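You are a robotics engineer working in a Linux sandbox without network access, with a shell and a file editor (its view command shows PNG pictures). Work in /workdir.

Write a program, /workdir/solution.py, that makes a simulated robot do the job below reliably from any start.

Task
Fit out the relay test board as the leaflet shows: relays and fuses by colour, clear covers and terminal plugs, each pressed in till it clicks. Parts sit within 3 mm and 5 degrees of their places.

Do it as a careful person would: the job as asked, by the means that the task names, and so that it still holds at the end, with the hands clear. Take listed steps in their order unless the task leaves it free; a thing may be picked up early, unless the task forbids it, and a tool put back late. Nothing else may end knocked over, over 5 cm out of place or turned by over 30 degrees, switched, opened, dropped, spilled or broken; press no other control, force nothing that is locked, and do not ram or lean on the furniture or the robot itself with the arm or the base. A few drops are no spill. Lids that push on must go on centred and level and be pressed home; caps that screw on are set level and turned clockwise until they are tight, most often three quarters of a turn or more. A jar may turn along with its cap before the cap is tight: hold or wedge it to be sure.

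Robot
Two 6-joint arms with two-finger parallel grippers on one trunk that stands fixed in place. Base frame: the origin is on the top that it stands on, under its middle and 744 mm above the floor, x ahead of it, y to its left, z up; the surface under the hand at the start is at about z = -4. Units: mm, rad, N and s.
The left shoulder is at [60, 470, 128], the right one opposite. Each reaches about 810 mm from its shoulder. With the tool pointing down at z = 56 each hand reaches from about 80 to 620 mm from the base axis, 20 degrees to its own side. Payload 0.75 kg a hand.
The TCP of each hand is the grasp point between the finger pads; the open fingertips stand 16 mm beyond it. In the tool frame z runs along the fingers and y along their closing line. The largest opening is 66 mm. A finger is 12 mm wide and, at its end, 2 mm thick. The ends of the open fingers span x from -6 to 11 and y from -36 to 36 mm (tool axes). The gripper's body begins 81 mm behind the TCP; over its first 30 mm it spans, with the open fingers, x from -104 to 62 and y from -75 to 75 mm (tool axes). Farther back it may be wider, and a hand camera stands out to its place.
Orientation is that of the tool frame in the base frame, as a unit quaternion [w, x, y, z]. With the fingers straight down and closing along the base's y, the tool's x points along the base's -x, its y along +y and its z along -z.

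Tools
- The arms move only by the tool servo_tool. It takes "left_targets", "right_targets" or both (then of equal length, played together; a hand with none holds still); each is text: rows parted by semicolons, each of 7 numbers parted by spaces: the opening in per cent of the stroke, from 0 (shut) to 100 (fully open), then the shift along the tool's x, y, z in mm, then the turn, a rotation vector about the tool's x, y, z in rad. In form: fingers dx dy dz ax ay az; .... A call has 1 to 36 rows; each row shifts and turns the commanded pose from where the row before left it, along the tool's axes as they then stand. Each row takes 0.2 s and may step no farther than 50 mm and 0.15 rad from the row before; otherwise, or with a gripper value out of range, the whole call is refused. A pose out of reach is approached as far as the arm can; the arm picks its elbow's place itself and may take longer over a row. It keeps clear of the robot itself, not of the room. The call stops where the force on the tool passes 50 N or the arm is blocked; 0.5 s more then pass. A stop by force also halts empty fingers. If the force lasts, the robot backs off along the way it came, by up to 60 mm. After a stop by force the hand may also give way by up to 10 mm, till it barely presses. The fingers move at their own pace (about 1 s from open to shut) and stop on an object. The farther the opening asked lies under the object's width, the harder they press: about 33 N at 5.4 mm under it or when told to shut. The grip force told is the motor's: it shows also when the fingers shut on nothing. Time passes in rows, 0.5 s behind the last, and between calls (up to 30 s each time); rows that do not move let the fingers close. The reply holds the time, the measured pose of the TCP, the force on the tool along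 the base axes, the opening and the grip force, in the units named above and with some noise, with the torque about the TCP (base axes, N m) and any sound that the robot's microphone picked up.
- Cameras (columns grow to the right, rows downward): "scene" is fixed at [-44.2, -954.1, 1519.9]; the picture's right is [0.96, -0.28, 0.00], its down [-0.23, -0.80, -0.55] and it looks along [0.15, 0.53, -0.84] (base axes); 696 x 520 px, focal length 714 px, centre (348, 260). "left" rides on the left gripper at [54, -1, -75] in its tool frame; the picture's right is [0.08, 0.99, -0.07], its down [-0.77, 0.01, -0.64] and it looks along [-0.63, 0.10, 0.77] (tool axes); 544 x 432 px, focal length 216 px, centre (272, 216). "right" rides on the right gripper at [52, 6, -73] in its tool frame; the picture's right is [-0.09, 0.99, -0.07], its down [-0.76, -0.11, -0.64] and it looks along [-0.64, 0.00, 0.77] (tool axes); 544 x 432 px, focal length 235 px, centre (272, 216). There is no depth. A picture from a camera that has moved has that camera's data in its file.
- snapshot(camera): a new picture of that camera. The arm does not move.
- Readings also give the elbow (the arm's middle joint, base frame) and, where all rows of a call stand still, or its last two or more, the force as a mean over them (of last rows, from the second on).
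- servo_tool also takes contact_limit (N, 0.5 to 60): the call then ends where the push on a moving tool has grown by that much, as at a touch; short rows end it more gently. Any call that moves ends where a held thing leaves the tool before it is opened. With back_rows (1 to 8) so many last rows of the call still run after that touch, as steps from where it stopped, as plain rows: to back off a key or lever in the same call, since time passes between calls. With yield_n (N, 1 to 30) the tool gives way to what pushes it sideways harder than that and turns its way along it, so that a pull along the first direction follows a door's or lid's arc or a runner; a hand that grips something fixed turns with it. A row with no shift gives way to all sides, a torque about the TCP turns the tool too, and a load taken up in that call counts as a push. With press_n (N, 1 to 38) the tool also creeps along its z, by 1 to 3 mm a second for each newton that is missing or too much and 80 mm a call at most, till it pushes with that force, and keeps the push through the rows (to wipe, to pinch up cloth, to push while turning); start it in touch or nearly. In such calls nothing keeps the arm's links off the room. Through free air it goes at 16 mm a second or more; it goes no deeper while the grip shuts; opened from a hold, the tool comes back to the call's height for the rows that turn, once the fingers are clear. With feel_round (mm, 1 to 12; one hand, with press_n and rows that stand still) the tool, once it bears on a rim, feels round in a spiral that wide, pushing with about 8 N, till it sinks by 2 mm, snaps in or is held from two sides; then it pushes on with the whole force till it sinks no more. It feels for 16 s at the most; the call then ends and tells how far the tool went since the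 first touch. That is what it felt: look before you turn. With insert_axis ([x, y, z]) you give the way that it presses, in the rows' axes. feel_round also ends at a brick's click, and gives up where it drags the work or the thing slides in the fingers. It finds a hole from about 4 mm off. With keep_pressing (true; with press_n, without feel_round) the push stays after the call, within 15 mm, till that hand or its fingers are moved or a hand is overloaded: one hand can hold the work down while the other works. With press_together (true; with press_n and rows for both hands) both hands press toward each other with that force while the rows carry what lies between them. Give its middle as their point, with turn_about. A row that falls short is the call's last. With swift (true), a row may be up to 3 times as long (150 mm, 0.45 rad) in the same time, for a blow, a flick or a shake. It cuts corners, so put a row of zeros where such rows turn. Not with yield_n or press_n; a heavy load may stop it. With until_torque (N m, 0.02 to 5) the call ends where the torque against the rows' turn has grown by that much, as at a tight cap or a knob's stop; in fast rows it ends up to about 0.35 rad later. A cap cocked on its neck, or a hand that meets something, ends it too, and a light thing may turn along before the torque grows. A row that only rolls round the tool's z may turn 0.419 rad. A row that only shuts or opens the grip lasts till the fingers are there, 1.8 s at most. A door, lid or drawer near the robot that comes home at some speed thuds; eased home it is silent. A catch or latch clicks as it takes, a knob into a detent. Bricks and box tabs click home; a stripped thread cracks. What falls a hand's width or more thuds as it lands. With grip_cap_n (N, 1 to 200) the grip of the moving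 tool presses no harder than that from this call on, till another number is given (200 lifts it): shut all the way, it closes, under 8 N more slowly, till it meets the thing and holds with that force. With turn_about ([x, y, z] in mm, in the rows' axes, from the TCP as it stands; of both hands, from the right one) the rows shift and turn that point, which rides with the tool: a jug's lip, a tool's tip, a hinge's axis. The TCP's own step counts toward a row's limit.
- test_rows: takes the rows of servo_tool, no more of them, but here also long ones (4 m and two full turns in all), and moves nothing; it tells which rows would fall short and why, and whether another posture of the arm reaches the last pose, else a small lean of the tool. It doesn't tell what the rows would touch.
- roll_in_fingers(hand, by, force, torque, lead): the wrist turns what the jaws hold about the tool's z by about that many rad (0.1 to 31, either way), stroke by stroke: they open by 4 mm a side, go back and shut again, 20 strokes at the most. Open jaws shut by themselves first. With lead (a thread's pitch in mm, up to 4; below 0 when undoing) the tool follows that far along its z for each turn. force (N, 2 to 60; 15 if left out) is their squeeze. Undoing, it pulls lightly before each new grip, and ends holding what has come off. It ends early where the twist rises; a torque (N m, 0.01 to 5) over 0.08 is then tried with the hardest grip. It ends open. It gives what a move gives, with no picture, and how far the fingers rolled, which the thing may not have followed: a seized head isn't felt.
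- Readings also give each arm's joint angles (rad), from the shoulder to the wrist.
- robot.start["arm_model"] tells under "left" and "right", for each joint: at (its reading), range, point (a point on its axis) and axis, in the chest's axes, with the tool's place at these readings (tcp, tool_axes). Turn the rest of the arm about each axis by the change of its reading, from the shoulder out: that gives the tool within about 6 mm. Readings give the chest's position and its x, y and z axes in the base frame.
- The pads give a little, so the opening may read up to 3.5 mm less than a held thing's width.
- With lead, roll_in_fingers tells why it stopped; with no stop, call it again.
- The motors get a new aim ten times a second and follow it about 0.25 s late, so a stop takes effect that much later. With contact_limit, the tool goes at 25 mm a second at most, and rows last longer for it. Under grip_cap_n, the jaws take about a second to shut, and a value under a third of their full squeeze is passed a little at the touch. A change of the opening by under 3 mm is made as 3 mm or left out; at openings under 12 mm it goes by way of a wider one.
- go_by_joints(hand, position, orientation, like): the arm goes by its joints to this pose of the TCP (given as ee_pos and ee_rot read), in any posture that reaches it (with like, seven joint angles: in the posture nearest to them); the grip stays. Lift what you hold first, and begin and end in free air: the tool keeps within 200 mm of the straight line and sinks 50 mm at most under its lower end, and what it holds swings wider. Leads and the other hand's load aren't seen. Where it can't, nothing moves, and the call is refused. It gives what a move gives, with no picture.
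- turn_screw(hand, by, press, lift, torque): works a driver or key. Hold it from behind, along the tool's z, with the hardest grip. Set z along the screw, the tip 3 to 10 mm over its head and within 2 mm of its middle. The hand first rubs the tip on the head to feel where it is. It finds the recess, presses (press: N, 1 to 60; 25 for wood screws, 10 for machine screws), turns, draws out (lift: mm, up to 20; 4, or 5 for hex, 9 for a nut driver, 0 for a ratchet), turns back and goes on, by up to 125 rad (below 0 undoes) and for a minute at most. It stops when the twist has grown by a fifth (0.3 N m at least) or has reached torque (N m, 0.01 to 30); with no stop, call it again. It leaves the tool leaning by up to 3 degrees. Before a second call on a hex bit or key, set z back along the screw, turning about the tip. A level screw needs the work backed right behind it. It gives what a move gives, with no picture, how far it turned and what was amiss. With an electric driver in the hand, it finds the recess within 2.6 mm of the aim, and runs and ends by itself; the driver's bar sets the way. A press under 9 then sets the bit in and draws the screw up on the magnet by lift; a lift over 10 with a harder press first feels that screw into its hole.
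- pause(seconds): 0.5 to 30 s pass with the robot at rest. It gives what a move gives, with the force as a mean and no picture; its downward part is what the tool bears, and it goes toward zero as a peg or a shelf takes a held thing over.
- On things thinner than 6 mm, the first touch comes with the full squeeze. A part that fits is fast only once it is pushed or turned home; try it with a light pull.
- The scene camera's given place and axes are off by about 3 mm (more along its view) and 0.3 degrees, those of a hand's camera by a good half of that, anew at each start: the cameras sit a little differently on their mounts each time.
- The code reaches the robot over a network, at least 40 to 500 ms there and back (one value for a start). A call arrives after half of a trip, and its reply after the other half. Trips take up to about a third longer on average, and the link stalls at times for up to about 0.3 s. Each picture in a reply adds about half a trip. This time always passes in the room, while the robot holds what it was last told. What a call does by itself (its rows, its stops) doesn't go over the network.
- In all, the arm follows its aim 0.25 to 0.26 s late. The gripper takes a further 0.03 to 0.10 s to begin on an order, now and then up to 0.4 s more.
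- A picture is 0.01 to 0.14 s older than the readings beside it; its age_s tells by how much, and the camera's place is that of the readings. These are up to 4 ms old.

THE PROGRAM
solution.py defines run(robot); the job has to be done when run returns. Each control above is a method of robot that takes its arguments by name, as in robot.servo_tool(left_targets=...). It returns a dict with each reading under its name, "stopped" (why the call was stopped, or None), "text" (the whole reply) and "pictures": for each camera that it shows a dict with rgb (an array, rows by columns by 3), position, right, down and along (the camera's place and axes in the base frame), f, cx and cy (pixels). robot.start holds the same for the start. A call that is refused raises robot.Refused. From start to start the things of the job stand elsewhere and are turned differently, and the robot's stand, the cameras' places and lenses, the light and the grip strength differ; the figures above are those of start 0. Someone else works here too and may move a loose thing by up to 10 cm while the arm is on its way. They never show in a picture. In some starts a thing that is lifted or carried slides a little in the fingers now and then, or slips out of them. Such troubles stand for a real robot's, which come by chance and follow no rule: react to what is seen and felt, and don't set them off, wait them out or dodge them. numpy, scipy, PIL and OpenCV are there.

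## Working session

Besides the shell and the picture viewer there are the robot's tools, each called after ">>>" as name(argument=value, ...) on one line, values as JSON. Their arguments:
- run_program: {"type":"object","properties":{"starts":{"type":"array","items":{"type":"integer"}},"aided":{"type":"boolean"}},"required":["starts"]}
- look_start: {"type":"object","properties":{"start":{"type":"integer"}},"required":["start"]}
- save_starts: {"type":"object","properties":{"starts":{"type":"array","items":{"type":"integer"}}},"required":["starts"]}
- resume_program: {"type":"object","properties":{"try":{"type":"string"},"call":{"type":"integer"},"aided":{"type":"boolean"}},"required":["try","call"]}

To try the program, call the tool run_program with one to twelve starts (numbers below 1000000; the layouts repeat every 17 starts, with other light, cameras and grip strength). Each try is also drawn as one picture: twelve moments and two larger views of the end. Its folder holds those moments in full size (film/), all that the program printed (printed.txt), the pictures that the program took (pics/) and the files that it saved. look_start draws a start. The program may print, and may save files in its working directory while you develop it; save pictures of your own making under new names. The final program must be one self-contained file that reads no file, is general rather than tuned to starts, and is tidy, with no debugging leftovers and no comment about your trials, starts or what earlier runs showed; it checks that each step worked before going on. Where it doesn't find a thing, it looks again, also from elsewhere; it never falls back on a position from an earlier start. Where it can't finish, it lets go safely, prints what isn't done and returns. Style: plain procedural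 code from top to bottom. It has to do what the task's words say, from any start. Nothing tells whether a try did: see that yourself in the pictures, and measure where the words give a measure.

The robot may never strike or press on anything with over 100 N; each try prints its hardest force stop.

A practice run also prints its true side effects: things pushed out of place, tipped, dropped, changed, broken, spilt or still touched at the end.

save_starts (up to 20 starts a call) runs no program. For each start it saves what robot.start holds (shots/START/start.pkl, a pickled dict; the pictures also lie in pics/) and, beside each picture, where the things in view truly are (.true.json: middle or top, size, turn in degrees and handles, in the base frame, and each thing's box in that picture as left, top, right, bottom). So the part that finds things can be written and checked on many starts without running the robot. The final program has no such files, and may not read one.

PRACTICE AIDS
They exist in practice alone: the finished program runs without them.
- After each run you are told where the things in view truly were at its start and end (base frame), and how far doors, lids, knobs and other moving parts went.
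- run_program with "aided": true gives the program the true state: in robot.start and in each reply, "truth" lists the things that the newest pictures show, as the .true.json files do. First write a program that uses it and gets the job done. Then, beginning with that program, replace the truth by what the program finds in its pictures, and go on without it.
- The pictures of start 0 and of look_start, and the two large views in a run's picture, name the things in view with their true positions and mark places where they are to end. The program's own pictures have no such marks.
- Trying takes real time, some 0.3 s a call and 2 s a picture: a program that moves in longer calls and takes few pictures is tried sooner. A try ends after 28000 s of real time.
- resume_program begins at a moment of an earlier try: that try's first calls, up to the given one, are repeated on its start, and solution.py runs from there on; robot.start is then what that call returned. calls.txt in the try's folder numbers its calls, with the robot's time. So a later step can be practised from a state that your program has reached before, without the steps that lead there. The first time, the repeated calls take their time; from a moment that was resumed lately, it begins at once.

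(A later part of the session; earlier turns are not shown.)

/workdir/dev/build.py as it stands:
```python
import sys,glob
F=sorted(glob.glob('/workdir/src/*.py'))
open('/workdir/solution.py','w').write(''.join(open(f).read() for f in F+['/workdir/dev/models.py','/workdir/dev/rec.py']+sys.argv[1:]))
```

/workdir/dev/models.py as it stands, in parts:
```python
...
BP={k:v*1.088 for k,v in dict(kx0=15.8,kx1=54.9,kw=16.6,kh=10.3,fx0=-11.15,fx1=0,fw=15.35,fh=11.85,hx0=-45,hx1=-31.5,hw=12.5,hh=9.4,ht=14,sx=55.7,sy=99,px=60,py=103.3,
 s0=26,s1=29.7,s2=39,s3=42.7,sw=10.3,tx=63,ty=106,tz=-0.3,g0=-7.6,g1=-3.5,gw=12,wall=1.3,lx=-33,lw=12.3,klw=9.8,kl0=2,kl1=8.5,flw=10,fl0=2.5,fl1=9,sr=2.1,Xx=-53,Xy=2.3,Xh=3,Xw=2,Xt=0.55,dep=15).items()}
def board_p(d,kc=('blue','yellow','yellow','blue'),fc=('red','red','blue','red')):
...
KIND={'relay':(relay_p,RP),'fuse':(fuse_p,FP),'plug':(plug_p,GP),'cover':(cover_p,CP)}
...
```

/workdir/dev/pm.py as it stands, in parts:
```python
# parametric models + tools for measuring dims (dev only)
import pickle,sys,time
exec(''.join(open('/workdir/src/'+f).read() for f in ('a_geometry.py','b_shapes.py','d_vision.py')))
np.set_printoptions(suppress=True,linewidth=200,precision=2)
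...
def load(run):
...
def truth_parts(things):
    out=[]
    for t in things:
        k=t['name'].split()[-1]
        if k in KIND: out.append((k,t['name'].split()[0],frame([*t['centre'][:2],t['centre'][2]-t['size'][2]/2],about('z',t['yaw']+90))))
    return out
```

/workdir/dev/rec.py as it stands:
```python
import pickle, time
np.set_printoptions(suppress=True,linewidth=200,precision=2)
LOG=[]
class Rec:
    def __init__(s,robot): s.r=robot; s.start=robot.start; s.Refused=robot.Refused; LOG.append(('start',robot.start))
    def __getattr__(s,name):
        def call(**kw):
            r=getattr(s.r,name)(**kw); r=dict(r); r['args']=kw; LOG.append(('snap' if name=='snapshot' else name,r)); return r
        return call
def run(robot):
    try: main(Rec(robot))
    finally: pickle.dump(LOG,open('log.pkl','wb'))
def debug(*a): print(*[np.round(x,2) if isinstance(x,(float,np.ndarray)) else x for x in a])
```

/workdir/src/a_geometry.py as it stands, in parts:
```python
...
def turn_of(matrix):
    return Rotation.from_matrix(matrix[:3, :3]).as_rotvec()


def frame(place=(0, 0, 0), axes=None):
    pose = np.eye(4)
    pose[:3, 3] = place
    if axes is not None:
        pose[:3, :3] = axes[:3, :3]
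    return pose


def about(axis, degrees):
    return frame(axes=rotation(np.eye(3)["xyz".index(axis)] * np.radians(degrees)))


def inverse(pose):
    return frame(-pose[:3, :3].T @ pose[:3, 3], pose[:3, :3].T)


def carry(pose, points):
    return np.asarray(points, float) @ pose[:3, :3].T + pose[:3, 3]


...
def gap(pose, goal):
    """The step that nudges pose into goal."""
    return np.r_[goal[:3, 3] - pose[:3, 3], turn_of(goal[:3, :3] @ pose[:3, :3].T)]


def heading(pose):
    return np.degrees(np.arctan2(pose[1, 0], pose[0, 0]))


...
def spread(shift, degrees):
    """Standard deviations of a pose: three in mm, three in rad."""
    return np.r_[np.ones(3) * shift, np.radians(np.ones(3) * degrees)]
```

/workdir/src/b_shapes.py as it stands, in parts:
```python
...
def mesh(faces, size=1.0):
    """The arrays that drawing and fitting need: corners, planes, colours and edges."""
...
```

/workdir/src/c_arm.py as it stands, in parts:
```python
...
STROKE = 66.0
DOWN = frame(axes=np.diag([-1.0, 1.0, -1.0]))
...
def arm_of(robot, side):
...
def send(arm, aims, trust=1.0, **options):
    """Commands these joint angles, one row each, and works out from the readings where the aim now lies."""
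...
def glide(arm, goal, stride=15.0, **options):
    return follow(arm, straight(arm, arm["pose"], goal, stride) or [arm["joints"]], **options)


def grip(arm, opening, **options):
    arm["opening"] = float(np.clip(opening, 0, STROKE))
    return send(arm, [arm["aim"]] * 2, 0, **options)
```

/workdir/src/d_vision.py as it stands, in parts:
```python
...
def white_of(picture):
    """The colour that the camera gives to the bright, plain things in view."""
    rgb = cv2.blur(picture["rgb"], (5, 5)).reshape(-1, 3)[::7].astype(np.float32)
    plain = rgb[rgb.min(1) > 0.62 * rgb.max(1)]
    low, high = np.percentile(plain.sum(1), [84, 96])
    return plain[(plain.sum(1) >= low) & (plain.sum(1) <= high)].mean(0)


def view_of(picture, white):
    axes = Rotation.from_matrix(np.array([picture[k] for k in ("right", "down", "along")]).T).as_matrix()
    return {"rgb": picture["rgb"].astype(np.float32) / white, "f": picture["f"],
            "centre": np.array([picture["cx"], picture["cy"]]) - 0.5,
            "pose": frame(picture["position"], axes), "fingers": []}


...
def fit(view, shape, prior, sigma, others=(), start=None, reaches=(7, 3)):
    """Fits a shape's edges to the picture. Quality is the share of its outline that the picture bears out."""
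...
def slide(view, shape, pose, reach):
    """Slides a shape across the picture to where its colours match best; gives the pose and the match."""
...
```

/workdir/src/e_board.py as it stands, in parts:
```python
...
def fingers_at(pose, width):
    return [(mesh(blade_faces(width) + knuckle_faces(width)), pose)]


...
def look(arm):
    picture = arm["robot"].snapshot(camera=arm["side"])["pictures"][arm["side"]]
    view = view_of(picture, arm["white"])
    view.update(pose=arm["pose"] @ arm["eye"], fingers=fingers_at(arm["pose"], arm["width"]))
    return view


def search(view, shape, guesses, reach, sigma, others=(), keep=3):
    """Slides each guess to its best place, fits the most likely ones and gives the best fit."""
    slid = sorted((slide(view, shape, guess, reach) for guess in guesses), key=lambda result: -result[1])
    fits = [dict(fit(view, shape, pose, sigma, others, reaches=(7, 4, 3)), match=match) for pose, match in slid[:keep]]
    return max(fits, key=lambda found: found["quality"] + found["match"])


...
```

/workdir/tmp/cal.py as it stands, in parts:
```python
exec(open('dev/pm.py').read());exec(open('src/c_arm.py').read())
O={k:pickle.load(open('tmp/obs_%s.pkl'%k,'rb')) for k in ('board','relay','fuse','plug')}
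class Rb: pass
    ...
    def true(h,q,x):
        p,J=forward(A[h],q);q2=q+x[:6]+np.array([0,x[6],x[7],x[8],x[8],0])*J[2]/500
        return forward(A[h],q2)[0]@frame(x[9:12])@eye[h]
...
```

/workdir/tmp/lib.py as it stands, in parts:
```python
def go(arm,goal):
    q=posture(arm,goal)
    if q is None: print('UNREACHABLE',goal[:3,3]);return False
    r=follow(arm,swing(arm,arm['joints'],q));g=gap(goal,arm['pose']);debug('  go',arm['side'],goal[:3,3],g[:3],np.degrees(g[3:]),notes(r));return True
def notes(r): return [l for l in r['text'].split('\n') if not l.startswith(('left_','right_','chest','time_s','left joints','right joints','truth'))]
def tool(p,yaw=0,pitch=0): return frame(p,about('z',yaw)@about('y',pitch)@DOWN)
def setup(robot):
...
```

>>> run_program(starts=[14,9,2], aided=true)

```text
start 14: the program ran to its end; ended at 61 s after 25 calls; force stops 0; side effects: none; picture: runs/008_start14/film.png
truly, at the start (base frame, mm): blue relay middle [90.0, 258.0, 20.0], turned -118.0 degrees; yellow relay middle [136.0, 208.0, 20.0], turned -10.0 degrees; yellow relay middle [165.0, 151.0, 20.0], turned -113.0 degrees; blue relay middle [189.0, 85.0, 20.0], turned -153.0 degrees; relay cover middle [185.0, 242.0, 20.0], turned 88.0 degrees; relay cover middle [225.0, 190.0, 20.0], turned 0.0 degrees; relay cover middle [274.0, 135.0, 20.0], turned -155.0 degrees; red fuse middle [359.0, -322.0, 17.0], turned -72.0 degrees; red fuse middle [376.0, -373.0, 17.0], turned -72.0 degrees; blue fuse middle [342.0, -270.0, 17.0], turned -72.0 degrees; red fuse middle [393.0, -425.0, 17.0], turned -72.0 degrees; terminal plug middle [250.0, -300.0, 13.0], turned -72.0 degrees; terminal plug middle [267.0, -352.0, 13.0], turned -72.0 degrees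; terminal plug middle [284.0, -404.0, 13.0], turned -72.0 degrees; terminal plug middle [319.0, -450.0, 13.0], turned -65.0 degrees; fuse tray middle [322.0, -363.0, 4.0], turned -72.0 degrees
truly, at the end (base frame, mm): blue relay middle [90.0, 258.0, 20.0], turned -118.0 degrees; yellow relay middle [136.0, 208.0, 20.0], turned -10.0 degrees; yellow relay middle [165.0, 151.0, 20.0], turned -113.0 degrees; blue relay middle [189.0, 85.0, 20.0], turned -153.0 degrees; relay cover middle [168.0, 298.0, 20.0], turned -72.0 degrees; relay cover middle [185.0, 242.0, 20.0], turned 88.0 degrees; relay cover middle [225.0, 190.0, 20.0], turned 0.0 degrees; relay cover middle [274.0, 135.0, 20.0], turned -155.0 degrees; red fuse middle [359.0, -322.0, 17.0], turned -72.0 degrees; red fuse middle [376.0, -373.0, 17.0], turned -72.0 degrees; blue fuse middle [342.0, -270.0, 17.0], turned -72.0 degrees; red fuse middle [393.0, -425.0, 17.0], turned -72.0 degrees; terminal plug middle [250.0, -300.0, 13.0], turned -72.0 degrees; terminal plug middle [267.0, -352.0, 13.0], turned -72.0 degrees; terminal plug middle [284.0, -404.0, 13.0], turned -72.0 degrees; terminal plug middle [319.0, -450.0, 13.0], turned -65.0 degrees
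1.1  -3.73] [ 0.41  0.04 -0.23] []
board [281.59 -73.85  12.91] [0.09 0.02 2.99] 0.59 0.58
calibrate [282.05 -73.85  13.37   2.99   1.  ] [ 0.    0.22  0.07 -1.04  0.31 -0.21 -0.   -0.04  0.06 -0.04  0.06 -0.  ] [-0.  0.  0. -0. -0. -0.  0.  0.  0.  0. -0. -0.] 1.03
  go left [250.  90.  80.] [ 1.55 -1.33  5.17] [-0.68 -0.07  0.15] []
board [282.03 -72.87  12.94] [ 0.26 -0.12  3.01] 0.55 0.48
calibrate [282.15 -74.21  13.53   2.98   1.  ] [ 0.    0.32 -0.04 -1.01  0.41 -0.23 -0.   -0.04  0.19 -0.04  0.14 -0.  ] [-0. -0.  0.  0.  0.  0. -0.  0.  0. -0.  0.  0.] 0.95
  go left [260. 120. 200.] [-0.86  1.62 -2.82] [ 0.16  0.13 -0.01] []
  go left [250. 330. 230.] [ 0.09 -0.56  2.55] [-0.64 -0.6   0.1 ] []
  go right [285. -25. 150.] [-0.57  1.41 -7.49] [-1.16  0.29 -0.05] []
board [284.03 -76.08  12.91] [-0.28 -1.28  2.76] 0.64 0.44
calibrate [279.4  -75.28  13.42   2.68   1.  ] [ 0.28  0.31 -0.03 -1.01  0.4  -0.25 -0.   -0.04  0.19 -0.04  0.14 -0.  ] [-0.22  0.1  -0.15  1.13  0.46 -0.03  0.   -0.04  0.02  0.01  0.   -0.  ] 0.92
  go right [285.  15.  60.] [ 2.36 -0.15  0.25] [-0.03  0.01 -0.13] []
board [279.12 -75.03  13.52] [-0.09  0.15  2.72] 0.57 0.5
calibrate [279.62 -75.15  13.49   2.72   1.  ] [ 0.26  0.3  -0.03 -1.01  0.4  -0.24  0.   -0.05  0.19 -0.04  0.14 -0.  ] [-0.24  0.06 -0.08  1.09  0.36 -0.07 -0.   -0.02  0.02  0.09  0.04 -0.  ] 0.92
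  go right [215. -40.  55.] [-1.39  0.14  1.89] [ 0.28 -0.29 -0.16] []
board [278.3  -75.95  12.68] [-0.27  0.21  2.74] 0.57 0.58
calibrate [279.36 -75.13  13.59   2.57   1.01] [ 0.26  0.11  0.13 -1.01  0.36 -0.38  0.   -0.1   0.21 -0.14  0.2  -0.  ] [-0.2  -0.06 -0.33  1.04  0.52  0.17 -0.   -0.2   0.    0.48  0.04 -0.  ] 1.01
  go right [260. -30.  70.] [-1.28 -1.48 -3.23] [-0.59  0.4   0.34] []
board [279.52 -74.21  13.96] [-0.41 -0.38  2.61] 0.55 0.47
calibrate [279.44 -74.83  13.9    2.59   1.  ] [ 0.25  0.08  0.14 -1.02  0.39 -0.37  0.   -0.11  0.22 -0.12  0.21 -0.  ] [-0.24 -0.11 -0.29  1.1   0.48  0.11  0.   -0.22  0.01  0.64  0.03  0.  ] 1.51
  go right [250. -90.  80.] [1.73 1.11 2.73] [ 1.09 -0.3  -0.08] []
board [279.66 -74.85  14.65] [ 0.35 -0.35  2.56] 0.58 0.42
calibrate [278.9  -75.12  13.92   2.51   1.  ] [ 0.3   0.08  0.13 -1.02  0.39 -0.39 -0.   -0.11  0.22 -0.13  0.21 -0.  ] [-0.19  0.06 -0.38  1.09  0.56  0.25 -0.   -0.06 -0.16  0.64 -0.18  0.  ] 1.81
  go right [ 260. -120.  200.] [-1.14 -1.66 -2.31] [-0.64 -0.02 -0.23] []
  go right [ 250. -330.  230.] [0.33 1.72 2.99] [1.06 0.06 0.34] []

start 9: the program ran to its end; ended at 59 s after 25 calls; force stops 0; side effects: none; picture: runs/008_start9/film.png
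truly, at the start (base frame, mm): blue relay middle [271.0, 204.0, 24.0], turned 126.0 degrees; yellow relay middle [246.0, 375.0, 24.0], turned -143.0 degrees; yellow relay middle [272.0, 263.0, 24.0], turned 93.0 degrees; blue relay middle [262.0, 310.0, 24.0], turned 98.0 degrees; relay cover middle [348.0, 373.0, 23.0], turned -67.0 degrees; relay cover middle [353.0, 319.0, 23.0], turned 95.0 degrees; relay cover middle [338.0, 264.0, 23.0], turned -67.0 degrees; relay cover middle [371.0, 205.0, 23.0], turned 116.0 degrees; red fuse middle [404.0, -290.0, 21.0], turned -70.0 degrees; red fuse middle [412.0, -358.0, 20.0], turned 95.0 degrees; blue fuse middle [370.0, -233.0, 20.0], turned 100.0 degrees; red fuse middle [444.0, -400.0, 21.0], turned -70.0 degrees; terminal plug middle [287.0, -270.0, 17.0], turned -70.0 degrees; terminal plug middle [307.0, -325.0, 17.0], turned -70.0 degrees; terminal plug middle [327.0, -380.0, 17.0], turned -70.0 degrees; terminal plug middle [347.0, -435.0, 17.0], turned -70.0 degrees
truly, at the end (base frame, mm): blue relay middle [271.0, 204.0, 24.0], turned 126.0 degrees; yellow relay middle [246.0, 375.0, 24.0], turned -143.0 degrees; yellow relay middle [272.0, 263.0, 24.0], turned 93.0 degrees; blue relay middle [262.0, 310.0, 24.0], turned 98.0 degrees; relay cover middle [348.0, 373.0, 23.0], turned -67.0 degrees; relay cover middle [353.0, 319.0, 23.0], turned 95.0 degrees; relay cover middle [338.0, 264.0, 23.0], turned -67.0 degrees; relay cover middle [371.0, 205.0, 23.0], turned 116.0 degrees; red fuse middle [404.0, -290.0, 21.0], turned -70.0 degrees; red fuse middle [412.0, -358.0, 20.0], turned 95.0 degrees; blue fuse middle [370.0, -233.0, 20.0], turned 100.0 degrees; red fuse middle [444.0, -400.0, 21.0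], turned -70.0 degrees; terminal plug middle [287.0, -270.0, 17.0], turned -70.0 degrees; terminal plug middle [307.0, -325.0, 17.0], turned -70.0 degrees; terminal plug middle [327.0, -380.0, 17.0], turned -70.0 degrees; terminal plug middle [347.0, -435.0, 17.0], turned -70.0 degrees
 -0.26 -3.92] [ 0.61 -0.09 -0.38] []
board [273.27 -36.41  17.37] [ 0.01 -0.04  5.94] 0.65 0.6
calibrate [273.87 -36.18  17.7    6.05   1.07] [ 0.    0.21 -0.51  0.18  1.46  1.41 -0.   -0.4  -0.04  0.27 -0.03  0.  ] [-0.  0. -0. -0.  0.  0.  0.  0. -0.  0.  0.  0.] 1.0
  go left [250.  90.  80.] [ 0.91 -1.57  4.83] [-0.66 -0.22  0.11] []
board [273.77 -35.6   18.58] [-0.01 -0.17  6.03] 0.65 0.52
calibrate [273.9  -35.98  18.41   6.14   1.07] [ 0.    0.32 -0.59  0.18  1.56  1.51 -0.   -0.25 -0.1   0.29 -0.01  0.  ] [ 0.  0.  0.  0.  0.  0. -0.  0. -0.  0.  0. -0.] 1.27
  go left [260. 120. 200.] [-0.57  2.91 -3.01] [0.43 0.28 0.18] []
  go left [250. 330. 230.] [-1.06  0.25  5.02] [-1.01 -0.24 -0.41] []
  go right [285. -25. 150.] [ 1.02 -1.62 -9.25] [-0.99  0.64  0.03] []
board [275.99 -28.06  18.6 ] [ 1.74 -0.78  7.01] 0.61 0.49
calibrate [272.99 -36.44  18.26   6.04   1.07] [ 0.11  0.34 -0.6   0.19  1.55  1.51 -0.   -0.25 -0.1   0.3  -0.01  0.  ] [-0.06  0.09  0.05 -0.16  1.42  1.27  0.   -0.03 -0.01 -0.    0.    0.  ] 1.26
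  go right [285.  15.  60.] [-0.68  0.91 -0.13] [-0.02  0.22 -0.22] []
board [273.63 -35.56  18.16] [0.16 0.04 6.  ] 0.54 0.53
calibrate [273.15 -36.53  17.58   6.05   1.07] [ 0.09  0.43 -0.61  0.19  1.49  1.5   0.   -0.22 -0.12  0.31 -0.01  0.  ] [-0.04 -0.03  0.22 -0.21  1.26  1.25  0.   -0.06 -0.19 -0.01 -0.16 -0.  ] 1.22
  go right [215. -40.  55.] [1.02 1.01 3.6 ] [ 0.01 -0.46  0.14] []
board [273.97 -36.75  18.59] [ 0.27 -0.13  6.07] 0.51 0.61
calibrate [273.66 -36.54  17.64   6.21   1.07] [ 0.05  0.56 -0.73  0.19  1.53  1.62  0.   -0.19 -0.13  0.4  -0.06  0.  ] [-0.09  0.25  0.18 -0.18  1.26  1.   -0.    0.14 -0.18 -0.28 -0.16  0.  ] 1.3
  go right [260. -30.  70.] [-1.43 -2.37 -3.85] [-0.26  0.36 -0.02] []
board [273.02 -36.28  17.49] [-0.01  0.18  6.2 ] 0.53 0.48
calibrate [273.59 -36.48  17.8    6.21   1.07] [ 0.06  0.55 -0.73  0.19  1.54  1.62 -0.   -0.19 -0.12  0.42 -0.06  0.  ] [-0.09  0.23  0.21 -0.21  1.23  1.01 -0.    0.14 -0.16 -0.25 -0.14  0.  ] 1.33
  go right [250. -90.  80.] [1.5  2.16 2.82] [ 0.76 -0.19 -0.09] []
board [273.62 -38.11  17.42] [ 0.01 -0.25  6.2 ] 0.58 0.49
calibrate [273.74 -36.19  17.94   6.2    1.07] [ 0.03  0.49 -0.67  0.18  1.54  1.59  0.   -0.21 -0.11  0.4  -0.04  0.  ] [-0.11  0.34  0.04 -0.16  1.42  0.99  0.    0.1   0.04 -0.21 -0.09  0.  ] 1.57
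  go right [ 260. -120.  200.] [-2.53 -0.42  0.48] [-0.18  0.    0.12] []
  go right [ 250. -330.  230.] [-0.96 -1.52  1.22] [ 0.54 -0.1   0.07] []

start 2: the program ran to its end; ended at 61 s after 25 calls; force stops 0; side effects: none; picture: runs/008_start2/film.png
truly, at the start (base frame, mm): blue relay middle [329.0, 369.0, 19.0], turned 166.0 degrees; yellow relay middle [320.0, 314.0, 19.0], turned 35.0 degrees; yellow relay middle [284.0, 256.0, 19.0], turned 10.0 degrees; blue relay middle [272.0, 209.0, 19.0], turned 156.0 degrees; relay cover middle [410.0, 368.0, 19.0], turned 100.0 degrees; relay cover middle [369.0, 312.0, 19.0], turned -81.0 degrees; relay cover middle [375.0, 253.0, 19.0], turned 98.0 degrees; relay cover middle [366.0, 185.0, 19.0], turned -60.0 degrees; red fuse middle [189.0, -188.0, 16.0], turned -73.0 degrees; red fuse middle [203.0, -236.0, 16.0], turned -73.0 degrees; blue fuse middle [174.0, -140.0, 16.0], turned -73.0 degrees; red fuse middle [218.0, -283.0, 16.0], turned -73.0 degrees; terminal plug middle [89.0, -167.0, 13.0], turned -73.0 degrees; terminal plug middle [104.0, -214.0, 13.0], turned -73.0 degrees; terminal plug middle [140.0, -263.0, 12.0], turned -82.0 degrees; terminal plug middle [154.0, -302.0, 12.0], turned -66.0 degrees
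truly, at the end (base frame, mm): blue relay middle [329.0, 369.0, 19.0], turned 166.0 degrees; yellow relay middle [320.0, 314.0, 19.0], turned 35.0 degrees; yellow relay middle [284.0, 256.0, 19.0], turned 10.0 degrees; blue relay middle [272.0, 209.0, 19.0], turned 156.0 degrees; relay cover middle [410.0, 368.0, 19.0], turned 100.0 degrees; relay cover middle [369.0, 312.0, 19.0], turned -81.0 degrees; relay cover middle [375.0, 253.0, 19.0], turned 98.0 degrees; relay cover middle [366.0, 185.0, 19.0], turned -60.0 degrees; red fuse middle [189.0, -188.0, 16.0], turned -73.0 degrees; red fuse middle [203.0, -236.0, 16.0], turned -73.0 degrees; blue fuse middle [174.0, -140.0, 16.0], turned -73.0 degrees; red fuse middle [218.0, -283.0, 16.0], turned -73.0 degrees; terminal plug middle [89.0, -167.0, 13.0], turned -73.0 degrees; terminal plug middle [104.0, -214.0, 13.0], turned -73.0 degrees; terminal plug middle [140.0, -263.0, 12.0], turned -82.0 degrees; terminal plug middle [154.0, -302.0, 12.0], turned -66.0 degrees
6 -2.44] [0.4  0.38 0.23] []
board [252.2   25.9   12.25] [ 0.07  0.06 -9.82] 0.34 0.5
calibrate [251.74  19.68  12.    -9.82   0.92] [-0.01  0.06 -0.04  1.95  1.24 -2.01 -0.   -0.23 -0.14 -0.14  0.02  0.  ] [-0.  0.  0. -0.  0. -0. -0.  0.  0.  0. -0.  0.] 8.96
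  go left [250.  90.  80.] [-1.21 -2.23  3.15] [-0.77 -0.16 -0.27] []
board [250.03  20.02  11.52] [ 0.07 -0.2  -9.84] 0.54 0.49
calibrate [251.66  18.51  10.43  -9.51   0.92] [-0.02  0.44 -0.26  2.04  1.18 -1.71 -0.   -0.19 -0.02 -0.09  0.17 -0.  ] [-0. -0.  0.  0. -0. -0. -0. -0. -0.  0.  0. -0.] 8.72
  go left [260. 120. 200.] [-0.61  0.96  0.79] [0.24 0.13 0.08] []
  go left [250. 330. 230.] [-0.32  1.55  1.12] [-0.75 -0.63  0.02] []
  go right [285. -25. 150.] [-1.13  0.56 -6.54] [-1.13  0.5   0.03] []
board [256.24  31.54  18.86] [  2.22   1.1  -11.22] 0.69 0.52
calibrate [254.69  19.6   10.53  -9.17   0.92] [-0.39  0.47 -0.31  2.03  1.2  -1.73  0.   -0.18 -0.03 -0.08  0.15 -0.  ] [ 0.58  0.16  0.61 -2.07  0.94 -1.35  0.   -0.06 -0.08 -0.01  0.   -0.  ] 8.73
  go right [285.  15.  60.] [-0.24  0.66 -1.96] [ 0.23  0.09 -0.05] []
board [255.53  18.02  10.45] [-0.12  0.17 -9.19] 0.6 0.5
calibrate [254.55  19.88  11.59  -9.27   0.92] [-0.38  0.33 -0.28  2.02  1.28 -1.82  0.   -0.22 -0.   -0.06  0.15 -0.  ] [ 0.76  0.25  0.38 -2.18  1.09 -1.02  0.   -0.04  0.07 -0.11  0.13  0.  ] 8.83
  go right [215. -40.  55.] [1.85 0.3  1.34] [ 0.07 -0.34 -0.34] []
board [254.22  17.44  10.43] [-0.3  -0.   -9.12] 0.58 0.54
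calibrate [255.9   20.99  11.62  -9.2    0.92] [-0.57  0.15 -0.13  2.    1.26 -1.93 -0.   -0.27  0.02 -0.18  0.2  -0.  ] [ 0.74  0.4  -0.44 -2.24  1.46 -1.07 -0.   -0.31  0.13 -0.18  0.18 -0.  ] 8.67
  go right [260. -30.  70.] [-0.57 -1.27 -0.25] [-0.41  0.26  0.12] []
board [255.97  21.37  11.68] [-0.2  -0.29 -9.26] 0.6 0.58
calibrate [255.9   21.13  11.81  -9.23   0.92] [-0.57  0.11 -0.11  2.    1.27 -1.96  0.   -0.29  0.02 -0.18  0.21 -0.  ] [ 0.72  0.35 -0.42 -2.19  1.44 -1.09  0.   -0.34  0.14 -0.15  0.17  0.  ] 8.69
  go right [250. -90.  80.] [ 0.54 -0.16  1.64] [ 0.76 -0.27  0.33] []
board [257.03  20.75  13.46] [ 0.06 -0.51 -9.33] 0.62 0.51
calibrate [255.4   20.71  12.52  -9.25   0.92] [-0.5   0.05 -0.18  2.01  1.35 -1.92  0.   -0.29  0.01 -0.21  0.16 -0.  ] [ 0.79  0.47 -0.5  -2.21  1.55 -1.   -0.   -0.1  -0.11 -0.12 -0.01 -0.  ] 8.64
  go right [ 260. -120.  200.] [-1.79  0.51 -0.52] [-0.09  0.09  0.02] []
  go right [ 250. -330.  230.] [-2.2  -1.41  2.67] [ 0.42 -0.1  -0.03] []
```

```bash
cd /workdir; cat runs/008_start14/printed.txt | cut -c1-260
```

```text
  go right [ 250. -330.  230.] [ 0.83 -0.24  0.74] [ 0.06 -0.33  0.18] []
  go left [285.  25. 150.] [ 0.96 -0.43 -1.02] [-0.02 -0.12 -0.2 ] []
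board [278.84 -78.89  19.19] [-0.96  0.24  3.13] 0.63 0.47
calibrate [280.4  -74.16  15.21   3.23   1.  ] [ 0.    0.06  0.12 -0.65  0.46  0.19  0.   -0.02 -0.02 -0.    0.   -0.  ] [ 0.  0.  0. -0. -0.  0.  0. -0.  0. -0.  0.  0.] 0.03
  go left [285. -15.  60.] [-1.95  0.21 -0.67] [-0.09  0.2   0.41] []
board [281.   -73.77  14.51] [-0.19  0.51  3.58] 0.59 0.51
calibrate [282.03 -73.08  13.39   2.95   1.  ] [ 0.    0.12  0.32 -1.09  0.23 -0.25 -0.    0.01  0.01  0.02  0.03 -0.  ] [ 0. -0. -0. -0. -0. -0. -0. -0.  0.  0. -0. -0.] 1.13
  go left [215.  40.  55.] [0.75 0.34 2.16] [ 0.03 -0.13 -0.07] []
board [281.82 -72.72  13.37] [ 0.05 -0.09  2.85] 0.59 0.55
calibrate [282.14 -73.57  13.45   2.93   1.  ] [ 0.    0.2   0.12 -1.06  0.33 -0.25  0.   -0.01  0.02 -0.07  0.03 -0.  ] [-0. -0.  0. -0. -0. -0.  0. -0.  0.  0.  0.  0.] 1.09
  go left [260.  30.  70.] [-0.46  1.1  -3.73] [ 0.41  0.04 -0.23] []
board [281.59 -73.85  12.91] [0.09 0.02 2.99] 0.59 0.58
calibrate [282.05 -73.85  13.37   2.99   1.  ] [ 0.    0.22  0.07 -1.04  0.31 -0.21 -0.   -0.04  0.06 -0.04  0.06 -0.  ] [-0.  0.  0. -0. -0. -0.  0.  0.  0.  0. -0. -0.] 1.03
  go left [250.  90.  80.] [ 1.55 -1.33  5.17] [-0.68 -0.07  0.15] []
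board [282.03 -72.87  12.94] [ 0.26 -0.12  3.01] 0.55 0.48
calibrate [282.15 -74.21  13.53   2.98   1.  ] [ 0.    0.32 -0.04 -1.01  0.41 -0.23 -0.   -0.04  0.19 -0.04  0.14 -0.  ] [-0. -0.  0.  0.  0.  0. -0.  0.  0. -0.  0.  0.] 0.95
  go left [260. 120. 200.] [-0.86  1.62 -2.82] [ 0.16  0.13 -0.01] []
  go left [250. 330. 230.] [ 0.09 -0.56  2.55] [-0.64 -0.6   0.1 ] []
  go right [285. -25. 150.] [-0.57  1.41 -7.49] [-1.16  0.29 -0.05] []
board [284.03 -76.08  12.91] [-0.28 -1.28  2.76] 0.64 0.44
calibrate [279.4  -75.28  13.42   2.68   1.  ] [ 0.28  0.31 -0.03 -1.01  0.4  -0.25 -0.   -0.04  0.19 -0.04  0.14 -0.  ] [-0.22  0.1  -0.15  1.13  0.46 -0.03  0.   -0.04  0.02  0.01  0.   -0.  ] 0.92
  go right [285.  15.  60.] [ 2.36 -0.15  0.25] [-0.03  0.01 -0.13] []
board [279.12 -75.03  13.52] [-0.09  0.15  2.72] 0.57 0.5
calibrate [279.62 -75.15  13.49   2.72   1.  ] [ 0.26  0.3  -0.03 -1.01  0.4  -0.24  0.   -0.05  0.19 -0.04  0.14 -0.  ] [-0.24  0.06 -0.08  1.09  0.36 -0.07 -0.   -0.02  0.02  0.09  0.04 -0.  ] 0.92
  go right [215. -40.  55.] [-1.39  0.14  1.89] [ 0.28 -0.29 -0.16] []
board [278.3  -75.95  12.68] [-0.27  0.21  2.74] 0.57 0.58
calibrate [279.36 -75.13  13.59   2.57   1.01] [ 0.26  0.11  0.13 -1.01  0.36 -0.38  0.   -0.1   0.21 -0.14  0.2  -0.  ] [-0.2  -0.06 -0.33  1.04  0.52  0.17 -0.   -0.2   0.    0.48  0.04 -0.  ] 1.01
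  go right [260. -30.  70.] [-1.28 -1.48 -3.23] [-0.59  0.4   0.34] []
board [279.52 -74.21  13.96] [-0.41 -0.38  2.61] 0.55 0.47
calibrate [279.44 -74.83  13.9    2.59   1.  ] [ 0.25  0.08  0.14 -1.02  0.39 -0.37  0.   -0.11  0.22 -0.12  0.21 -0.  ] [-0.24 -0.11 -0.29  1.1   0.48  0.11  0.   -0.22  0.01  0.64  0.03  0.  ] 1.51
  go right [250. -90.  80.] [1.73 1.11 2.73] [ 1.09 -0.3  -0.08] []
board [279.66 -74.85  14.65] [ 0.35 -0.35  2.56] 0.58 0.42
calibrate [278.9  -75.12  13.92   2.51   1.  ] [ 0.3   0.08  0.13 -1.02  0.39 -0.39 -0.   -0.11  0.22 -0.13  0.21 -0.  ] [-0.19  0.06 -0.38  1.09  0.56  0.25 -0.   -0.06 -0.16  0.64 -0.18  0.  ] 1.81
  go right [ 260. -120.  200.] [-1.14 -1.66 -2.31] [-0.64 -0.02 -0.23] []
  go right [ 250. -330.  230.] [0.33 1.72 2.99] [1.06 0.06 0.34] []
```

```bash
cd /workdir && python - <<'E'
s=open('dev/rec.py').read()
s=s[:s.index('def debug')]+'''def debug(*a):
    with open('debug.txt','a') as f: print(len(LOG)-1,*[np.round(x,2) if isinstance(x,(float,np.ndarray)) else x for x in a],file=f)
'''
open('dev/rec.py','w').write(s)
s=open('dev/pm.py').read()
s=s.replace("('a_geometry.py','b_shapes.py','d_vision.py')","sorted(os.listdir('/workdir/src'))").replace("import pickle,sys,time","import pickle,sys,time,os,json")
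s+='''
def debug(*a): print(*[np.round(x,2) if isinstance(x,(float,np.ndarray)) else x for x in a])
def shot(n):
    st=pickle.load(open('/workdir/shots/%d/start.pkl'%n,'rb'));T={}
    for c in ('scene','left','right'):
        for t in json.load(open('/workdir/shots/%d/pics/000_%s.true.json'%(n,c)))['things']: T[tuple(t['centre'])]=t
    return NS(start=st),list(T.values())
'''
open('dev/pm.py','w').write(s)
E
cat > tmp/a.py <<'E'
exec(open('dev/pm.py').read())
S=[0.93,0.98,0.92,0.92,1.0,1.01,1.0,0.98,1.06,1.08,0.94,1.08,0.94,0.93,1.01,1.01,0.98];out={}
for n in range(17):
    rb,T=shot(n);shape=mesh(board_p(BP),S[n]);best=[]
    for h in('left','right'):
        a=arm_of(rb,h);p=rb.start['pictures'][h];v=view_of(p,white_of(p));v['fingers']=fingers_at(a['pose'],66)
        G=[frame([265,y,15],about('z',yaw)) for y in(-60,0,60) for yaw in range(-25,26,10)]
        G=[slide(v,shape,g,50)[0] for g in G]
        best.append(search(v,shape,G,15,spread(15,5)))
    f=max(best,key=lambda f:f['support']);B=f['pose'];out[n]=(B,S[n])
    P=truth_parts(T);rs=np.sign(np.mean([p[1,3] for k,c,p in P if k=='relay']))
    r=lambda x,s:[int(np.linalg.norm(carry(B,np.array([x,(1.5-i)*54.4,0])*S[n])[:2]-(60,470*s))) for i in range(4)]
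    print(n,B[:3,3].round(),round(heading(B)),'q %.2f'%f['quality'],'relay side',rs,'relay r',r(38.6,rs),'fuse r',r(-5.7,-rs),'plug r',r(-41,-rs))
pickle.dump(out,open('tmp/boards.pkl','wb'))
E
python tmp/a.py
```

```text
0 [267.  15.  11.] 5 q 0.64 relay side 1.0 relay r [445, 490, 536, 583] fuse r [592, 547, 502, 458] plug r [580, 533, 487, 442]
1 [286.  17.   0.] 1 q 0.55 relay side 1.0 relay r [456, 501, 547, 595] fuse r [607, 558, 510, 463] plug r [595, 545, 495, 447]
2 [279.  18.  10.] -7 q 0.49 relay side 1.0 relay r [463, 502, 542, 584] fuse r [606, 558, 510, 462] plug r [599, 550, 501, 452]
3 [291.  81.  13.] -13 q 0.49 relay side 1.0 relay r [430, 461, 495, 531] fuse r [670, 620, 571, 522] plug r [666, 616, 567, 517]
4 [225. -19.  12.] -5 q 0.62 relay side 1.0 relay r [461, 508, 556, 606] fuse r [558, 505, 452, 400] plug r [551, 497, 444, 391]
5 [261. -11.  17.] 0 q 0.62 relay side -1.0 relay r [592, 542, 493, 446] fuse r [443, 493, 544, 596] plug r [429, 480, 532, 585]
6 [288.  -1.  12.] -10 q 0.60 relay side 1.0 relay r [486, 526, 568, 612] fuse r [598, 546, 493, 441] plug r [591, 538, 485, 432]
7 [239. -48.  24.] -2 q 0.56 relay side -1.0 relay r [546, 497, 449, 402] fuse r [472, 521, 571, 621] plug r [459, 509, 560, 611]
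8 [256. -40.   4.] -8 q 0.52 relay side 1.0 relay r [495, 542, 591, 641] fuse r [554, 498, 443, 388] plug r [546, 489, 433, 377]
9 [278. -42.  20.] 5 q 0.66 relay side 1.0 relay r [490, 543, 598, 653] fuse r [554, 502, 452, 404] plug r [538, 485, 432, 382]
10 [308. -70.  13.] 8 q 0.57 relay side 1.0 relay r [533, 581, 629, 677] fuse r [528, 487, 447, 411] plug r [510, 467, 426, 387]
11 [290. -79.   7.] 5 q 0.68 relay side 1.0 relay r [528, 581, 636, 691] fuse r [524, 474, 425, 380] plug r [507, 454, 404, 356]
12 [290.  48.   8.] 7 q 0.57 relay side 1.0 relay r [426, 471, 517, 564] fuse r [631, 586, 542, 499] plug r [617, 570, 525, 481]
13 [230. -57.  16.] -17 q 0.06 relay side 1.0 relay r [517, 555, 595, 636] fuse r [521, 471, 421, 370] plug r [520, 469, 419, 368]
14 [275. -83.  16.] 3 q 0.63 relay side 1.0 relay r [531, 581, 632, 684] fuse r [512, 463, 416, 371] plug r [497, 447, 398, 351]
15 [272. -68.  18.] 14 q 0.59 relay side -1.0 relay r [542, 501, 462, 427] fuse r [495, 550, 604, 659] plug r [491, 546, 601, 656]
16 [251.  13.  16.] 9 q 0.58 relay side 1.0 relay r [429, 479, 530, 581] fuse r [586, 539, 493, 449] plug r [572, 523, 476, 430]
```

```bash
cd /workdir && cat >> tmp/lib.py <<'E'
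def settle(arm,goal,tol=0.9,tries=4):
    for i in range(tries):
        g=gap(arm['pose'],goal)
        if np.linalg.norm(g[:3]*(1,1,0.6))<tol and np.linalg.norm(g[3:])<0.012: break
        glide(arm,goal,trust=0.7)
    g=gap(goal,arm['pose']);debug('  settle',i,g[:3],np.degrees(g[3:]))
SEAT={'relay':(38.6,4.65),'cover':(38.6,11.15),'fuse':(-5.7,2.2),'plug':(-43,2.3)}
WID={'relay':(28,34),'cover':(32.7,38.7),'fuse':(29,9),'plug':(24,17)}
TOP={'relay':39.5,'cover':39,'fuse':32.2,'plug':25.2}
def up(z): return frame((0,0,z))
def show(tag,P): debug(tag,P[:3,3],np.degrees(turn_of(P)))
def truth(arm):
    T=LOG[-1][1].get('truth') or []
    T=[t for t in T if 'tray' not in t['name']]
    for t in sorted(T,key=lambda t:np.linalg.norm(np.array(t['centre'])-arm['pose'][:3,3]))[:1]: debug('  truth',t['name'],t['centre'],t['yaw'],t['tilt'],t['foot_top_z'])
def pick(job,arm,kind,col,guess,tipz,gx=0,yaw=0,pitch=0):
    s=job['size'];shape=mesh(KIND[kind][0](KIND[kind][1],col),s)
    hold=tool((gx*s,0,tipz*s),yaw,pitch)@frame((-2.8,0,-16));P=guess
    arm['opening']=STROKE
    go(arm,up(120)@P@hold);go(arm,up(TOP[kind]-tipz+25)@P@hold)
    for lift in (TOP[kind]-tipz+5,0):
        v=look(arm);truth(arm);f=search(v,shape,[P],15 if lift else 5,spread((5,5,2),(1,1,5)));P=f['pose'];show('part q%.2f'%f['quality'],P)
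        arm['opening']=WID[kind][round(yaw/90)%2]*s+14
        settle(arm,up(lift)@P@hold)
    r=grip(arm,0);debug('grip',arm['width'],arm['width']/s,r[arm['side']+'_grip_force'],arm['force'],notes(r))
    held=inverse(arm['pose'])@P;show('held0',DOWN@held)
    glide(arm,up(90)@arm['pose'])
    v=look(arm);truth(arm);f=fit(v,shape,arm['pose']@held,spread(1.5,2));held=inverse(arm['pose'])@f['pose'];show('held q%.2f'%f['quality'],DOWN@held)
    return dict(kind=kind,shape=shape,held=held)
def measure(job,arm,part,index,tag,placed=(),held=True):
    s=job['size'];x,z=SEAT[part['kind']];seat=frame(np.array([x,(1.5-index)*54.4,z])*s);B=mesh(board_p(BP),s)
    v=look(arm);P=arm['pose']@part['held'] if held else job['board']@seat;O=[(m,job['board']@p) for m,p in job.setdefault('placed',[])]
    b=fit(v,B,job['board'],spread(2,0.7),[(part['shape'],P)]+O)
    f=fit(v,part['shape'],P,spread(1.5,2),[(B,b['pose'])]+O)
    if held: part['held']=inverse(arm['pose'])@f['pose']
    R=inverse(b['pose']@seat)@f['pose'];H=DOWN@part['held']
    debug(tag,'rel',R[:3,3],np.degrees(turn_of(R)),'q',b['quality'],f['quality'],'board',gap(job['board'],b['pose'])[:3],'held',H[:3,3],np.degrees(turn_of(H)));truth(arm)
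    part['seat']=seat
    return b['pose']@seat
def rep(arm,r,tag): debug(tag,arm['pose'][:3,3],'F',arm['force'],'w',arm['width'],r['time_s'],notes(r))
def insert(job,arm,part,index,depth,off=(0,0),feel=None,force=30):
    s=job['size'];x,z=SEAT[part['kind']];seat=job['board']@frame(np.array([x,(1.5-index)*54.4,z])*s)
    at=lambda h: seat@frame((*off,h))@inverse(part['held'])
    go(arm,at(70));glide(arm,at(depth+8))
    for i in range(2):
        seat=measure(job,arm,part,index,'hover');settle(arm,at(depth+3),0.6)
    seat=measure(job,arm,part,index,'hover')
    rep(arm,glide(arm,at(depth-4),3),'down');measure(job,arm,part,index,'down')
    if depth>12: rep(arm,glide(arm,at(0),4),'down');measure(job,arm,part,index,'down')
    axis=list(-arm['pose'][2,:3])
    for n in (6,15,force):
        r=send(arm,[arm['aim']]*10,0,press_n=n,insert_axis=axis);rep(arm,r,'press%d'%n);measure(job,arm,part,index,'pressed')
        if 'click' in r['text']: break
    else:
        r=send(arm,[arm['aim']]*10,0,press_n=force,insert_axis=axis,feel_round=4);rep(arm,r,'feel');measure(job,arm,part,index,'felt')
    rep(arm,send(arm,[arm['aim']]*10,0,press_n=1,insert_axis=axis),'ease')
    rep(arm,grip(arm,arm['width']+10),'open');measure(job,arm,part,index,'released',held=False)
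    glide(arm,up(40)@arm['pose']);grip(arm,66);measure(job,arm,part,index,'left',held=False);glide(arm,up(40)@arm['pose'])
    job['placed'].append((part['shape'],part['seat']))
def at(x,y,z,yaw): return frame((x,y,z),about('z',yaw+90))
E
cat > tmp/e3.py <<'E'
def main(robot):
    job=setup(robot);L,R=job['arms'].values()
    p=pick(job,L,'relay','blue',at(248,209,0,-64),18,-3);insert(job,L,p,0,6.5)
    p=pick(job,L,'cover',None,at(351,213,0,8),22);insert(job,L,p,0,34)
    go(L,tool([250,330,230]))
    p=pick(job,R,'fuse','red',at(331,-296,1,-108),17);insert(job,R,p,3,11)
    p=pick(job,R,'plug',None,at(246,-269,1,-108),13)
    go(R,tool([260,-120,130],-90,40));go(L,tool([260,-30,115],-90,-50));look(L)
    go(R,frame([260,-120,130],about('x',30)@DOWN));look(L)
    go(L,tool([250,330,230]))
    insert(job,R,p,3,14)
E
python dev/build.py tmp/lib.py tmp/e3.py
```

```text
(no output)
```

>>> run_program(starts=[0], aided=true)

```text
start 0: the program ran to its end; ended at 390 s after 192 calls; force stops 0; side effects: none; picture: runs/009_start0/film.png
truly, at the start (base frame, mm): blue relay middle [222.0, 337.0, 19.0], turned -119.0 degrees; yellow relay middle [256.0, 386.0, 19.0], turned -21.0 degrees; yellow relay middle [245.0, 262.0, 19.0], turned 159.0 degrees; blue relay middle [248.0, 209.0, 19.0], turned -64.0 degrees; relay cover middle [323.0, 383.0, 18.0], turned -159.0 degrees; relay cover middle [324.0, 318.0, 18.0], turned 21.0 degrees; relay cover middle [351.0, 267.0, 18.0], turned 15.0 degrees; relay cover middle [351.0, 213.0, 18.0], turned -172.0 degrees; red fuse middle [331.0, -296.0, 16.0], turned -108.0 degrees; red fuse middle [316.0, -344.0, 16.0], turned -108.0 degrees; blue fuse middle [347.0, -248.0, 16.0], turned -108.0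 degrees; red fuse middle [287.0, -399.0, 15.0], turned 70.0 degrees; terminal plug middle [246.0, -269.0, 12.0], turned -108.0 degrees; terminal plug middle [230.0, -317.0, 12.0], turned -108.0 degrees; terminal plug middle [215.0, -365.0, 12.0], turned -108.0 degrees; fuse tray middle [281.0, -306.0, 4.0], turned -108.0 degrees
truly, at the end (base frame, mm): blue relay middle [222.0, 337.0, 19.0], turned -119.0 degrees; yellow relay middle [256.0, 386.0, 19.0], turned -21.0 degrees; yellow relay middle [245.0, 262.0, 19.0], turned 159.0 degrees; blue relay middle [290.0, 74.0, 38.0], turned -81.0 degrees; relay cover middle [323.0, 383.0, 18.0], turned -159.0 degrees; relay cover middle [324.0, 318.0, 18.0], turned 21.0 degrees; relay cover middle [351.0, 267.0, 18.0], turned 15.0 degrees; relay cover middle [260.0, -1.0, 41.0], turned -160.0 degrees; red fuse middle [266.0, -83.0, 31.0], turned -86.0 degrees; red fuse middle [316.0, -342.0, 16.0], turned -109.0 degrees; blue fuse middle [350.0, -247.0, 16.0], turned -109.0 degrees; red fuse middle [287.0, -396.0, 15.0], turned 70.0 degrees; terminal plug middle [266.0, -216.0, 12.0], turned -109.0 degrees; terminal plug middle [253.0, -91.0, 25.0], turned -79.0 degrees; terminal plug middle [232.0, -312.0, 12.0], turned -109.0 degrees; terminal plug middle [215.0, -360.0, 12.0], turned -109.0 degrees
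```

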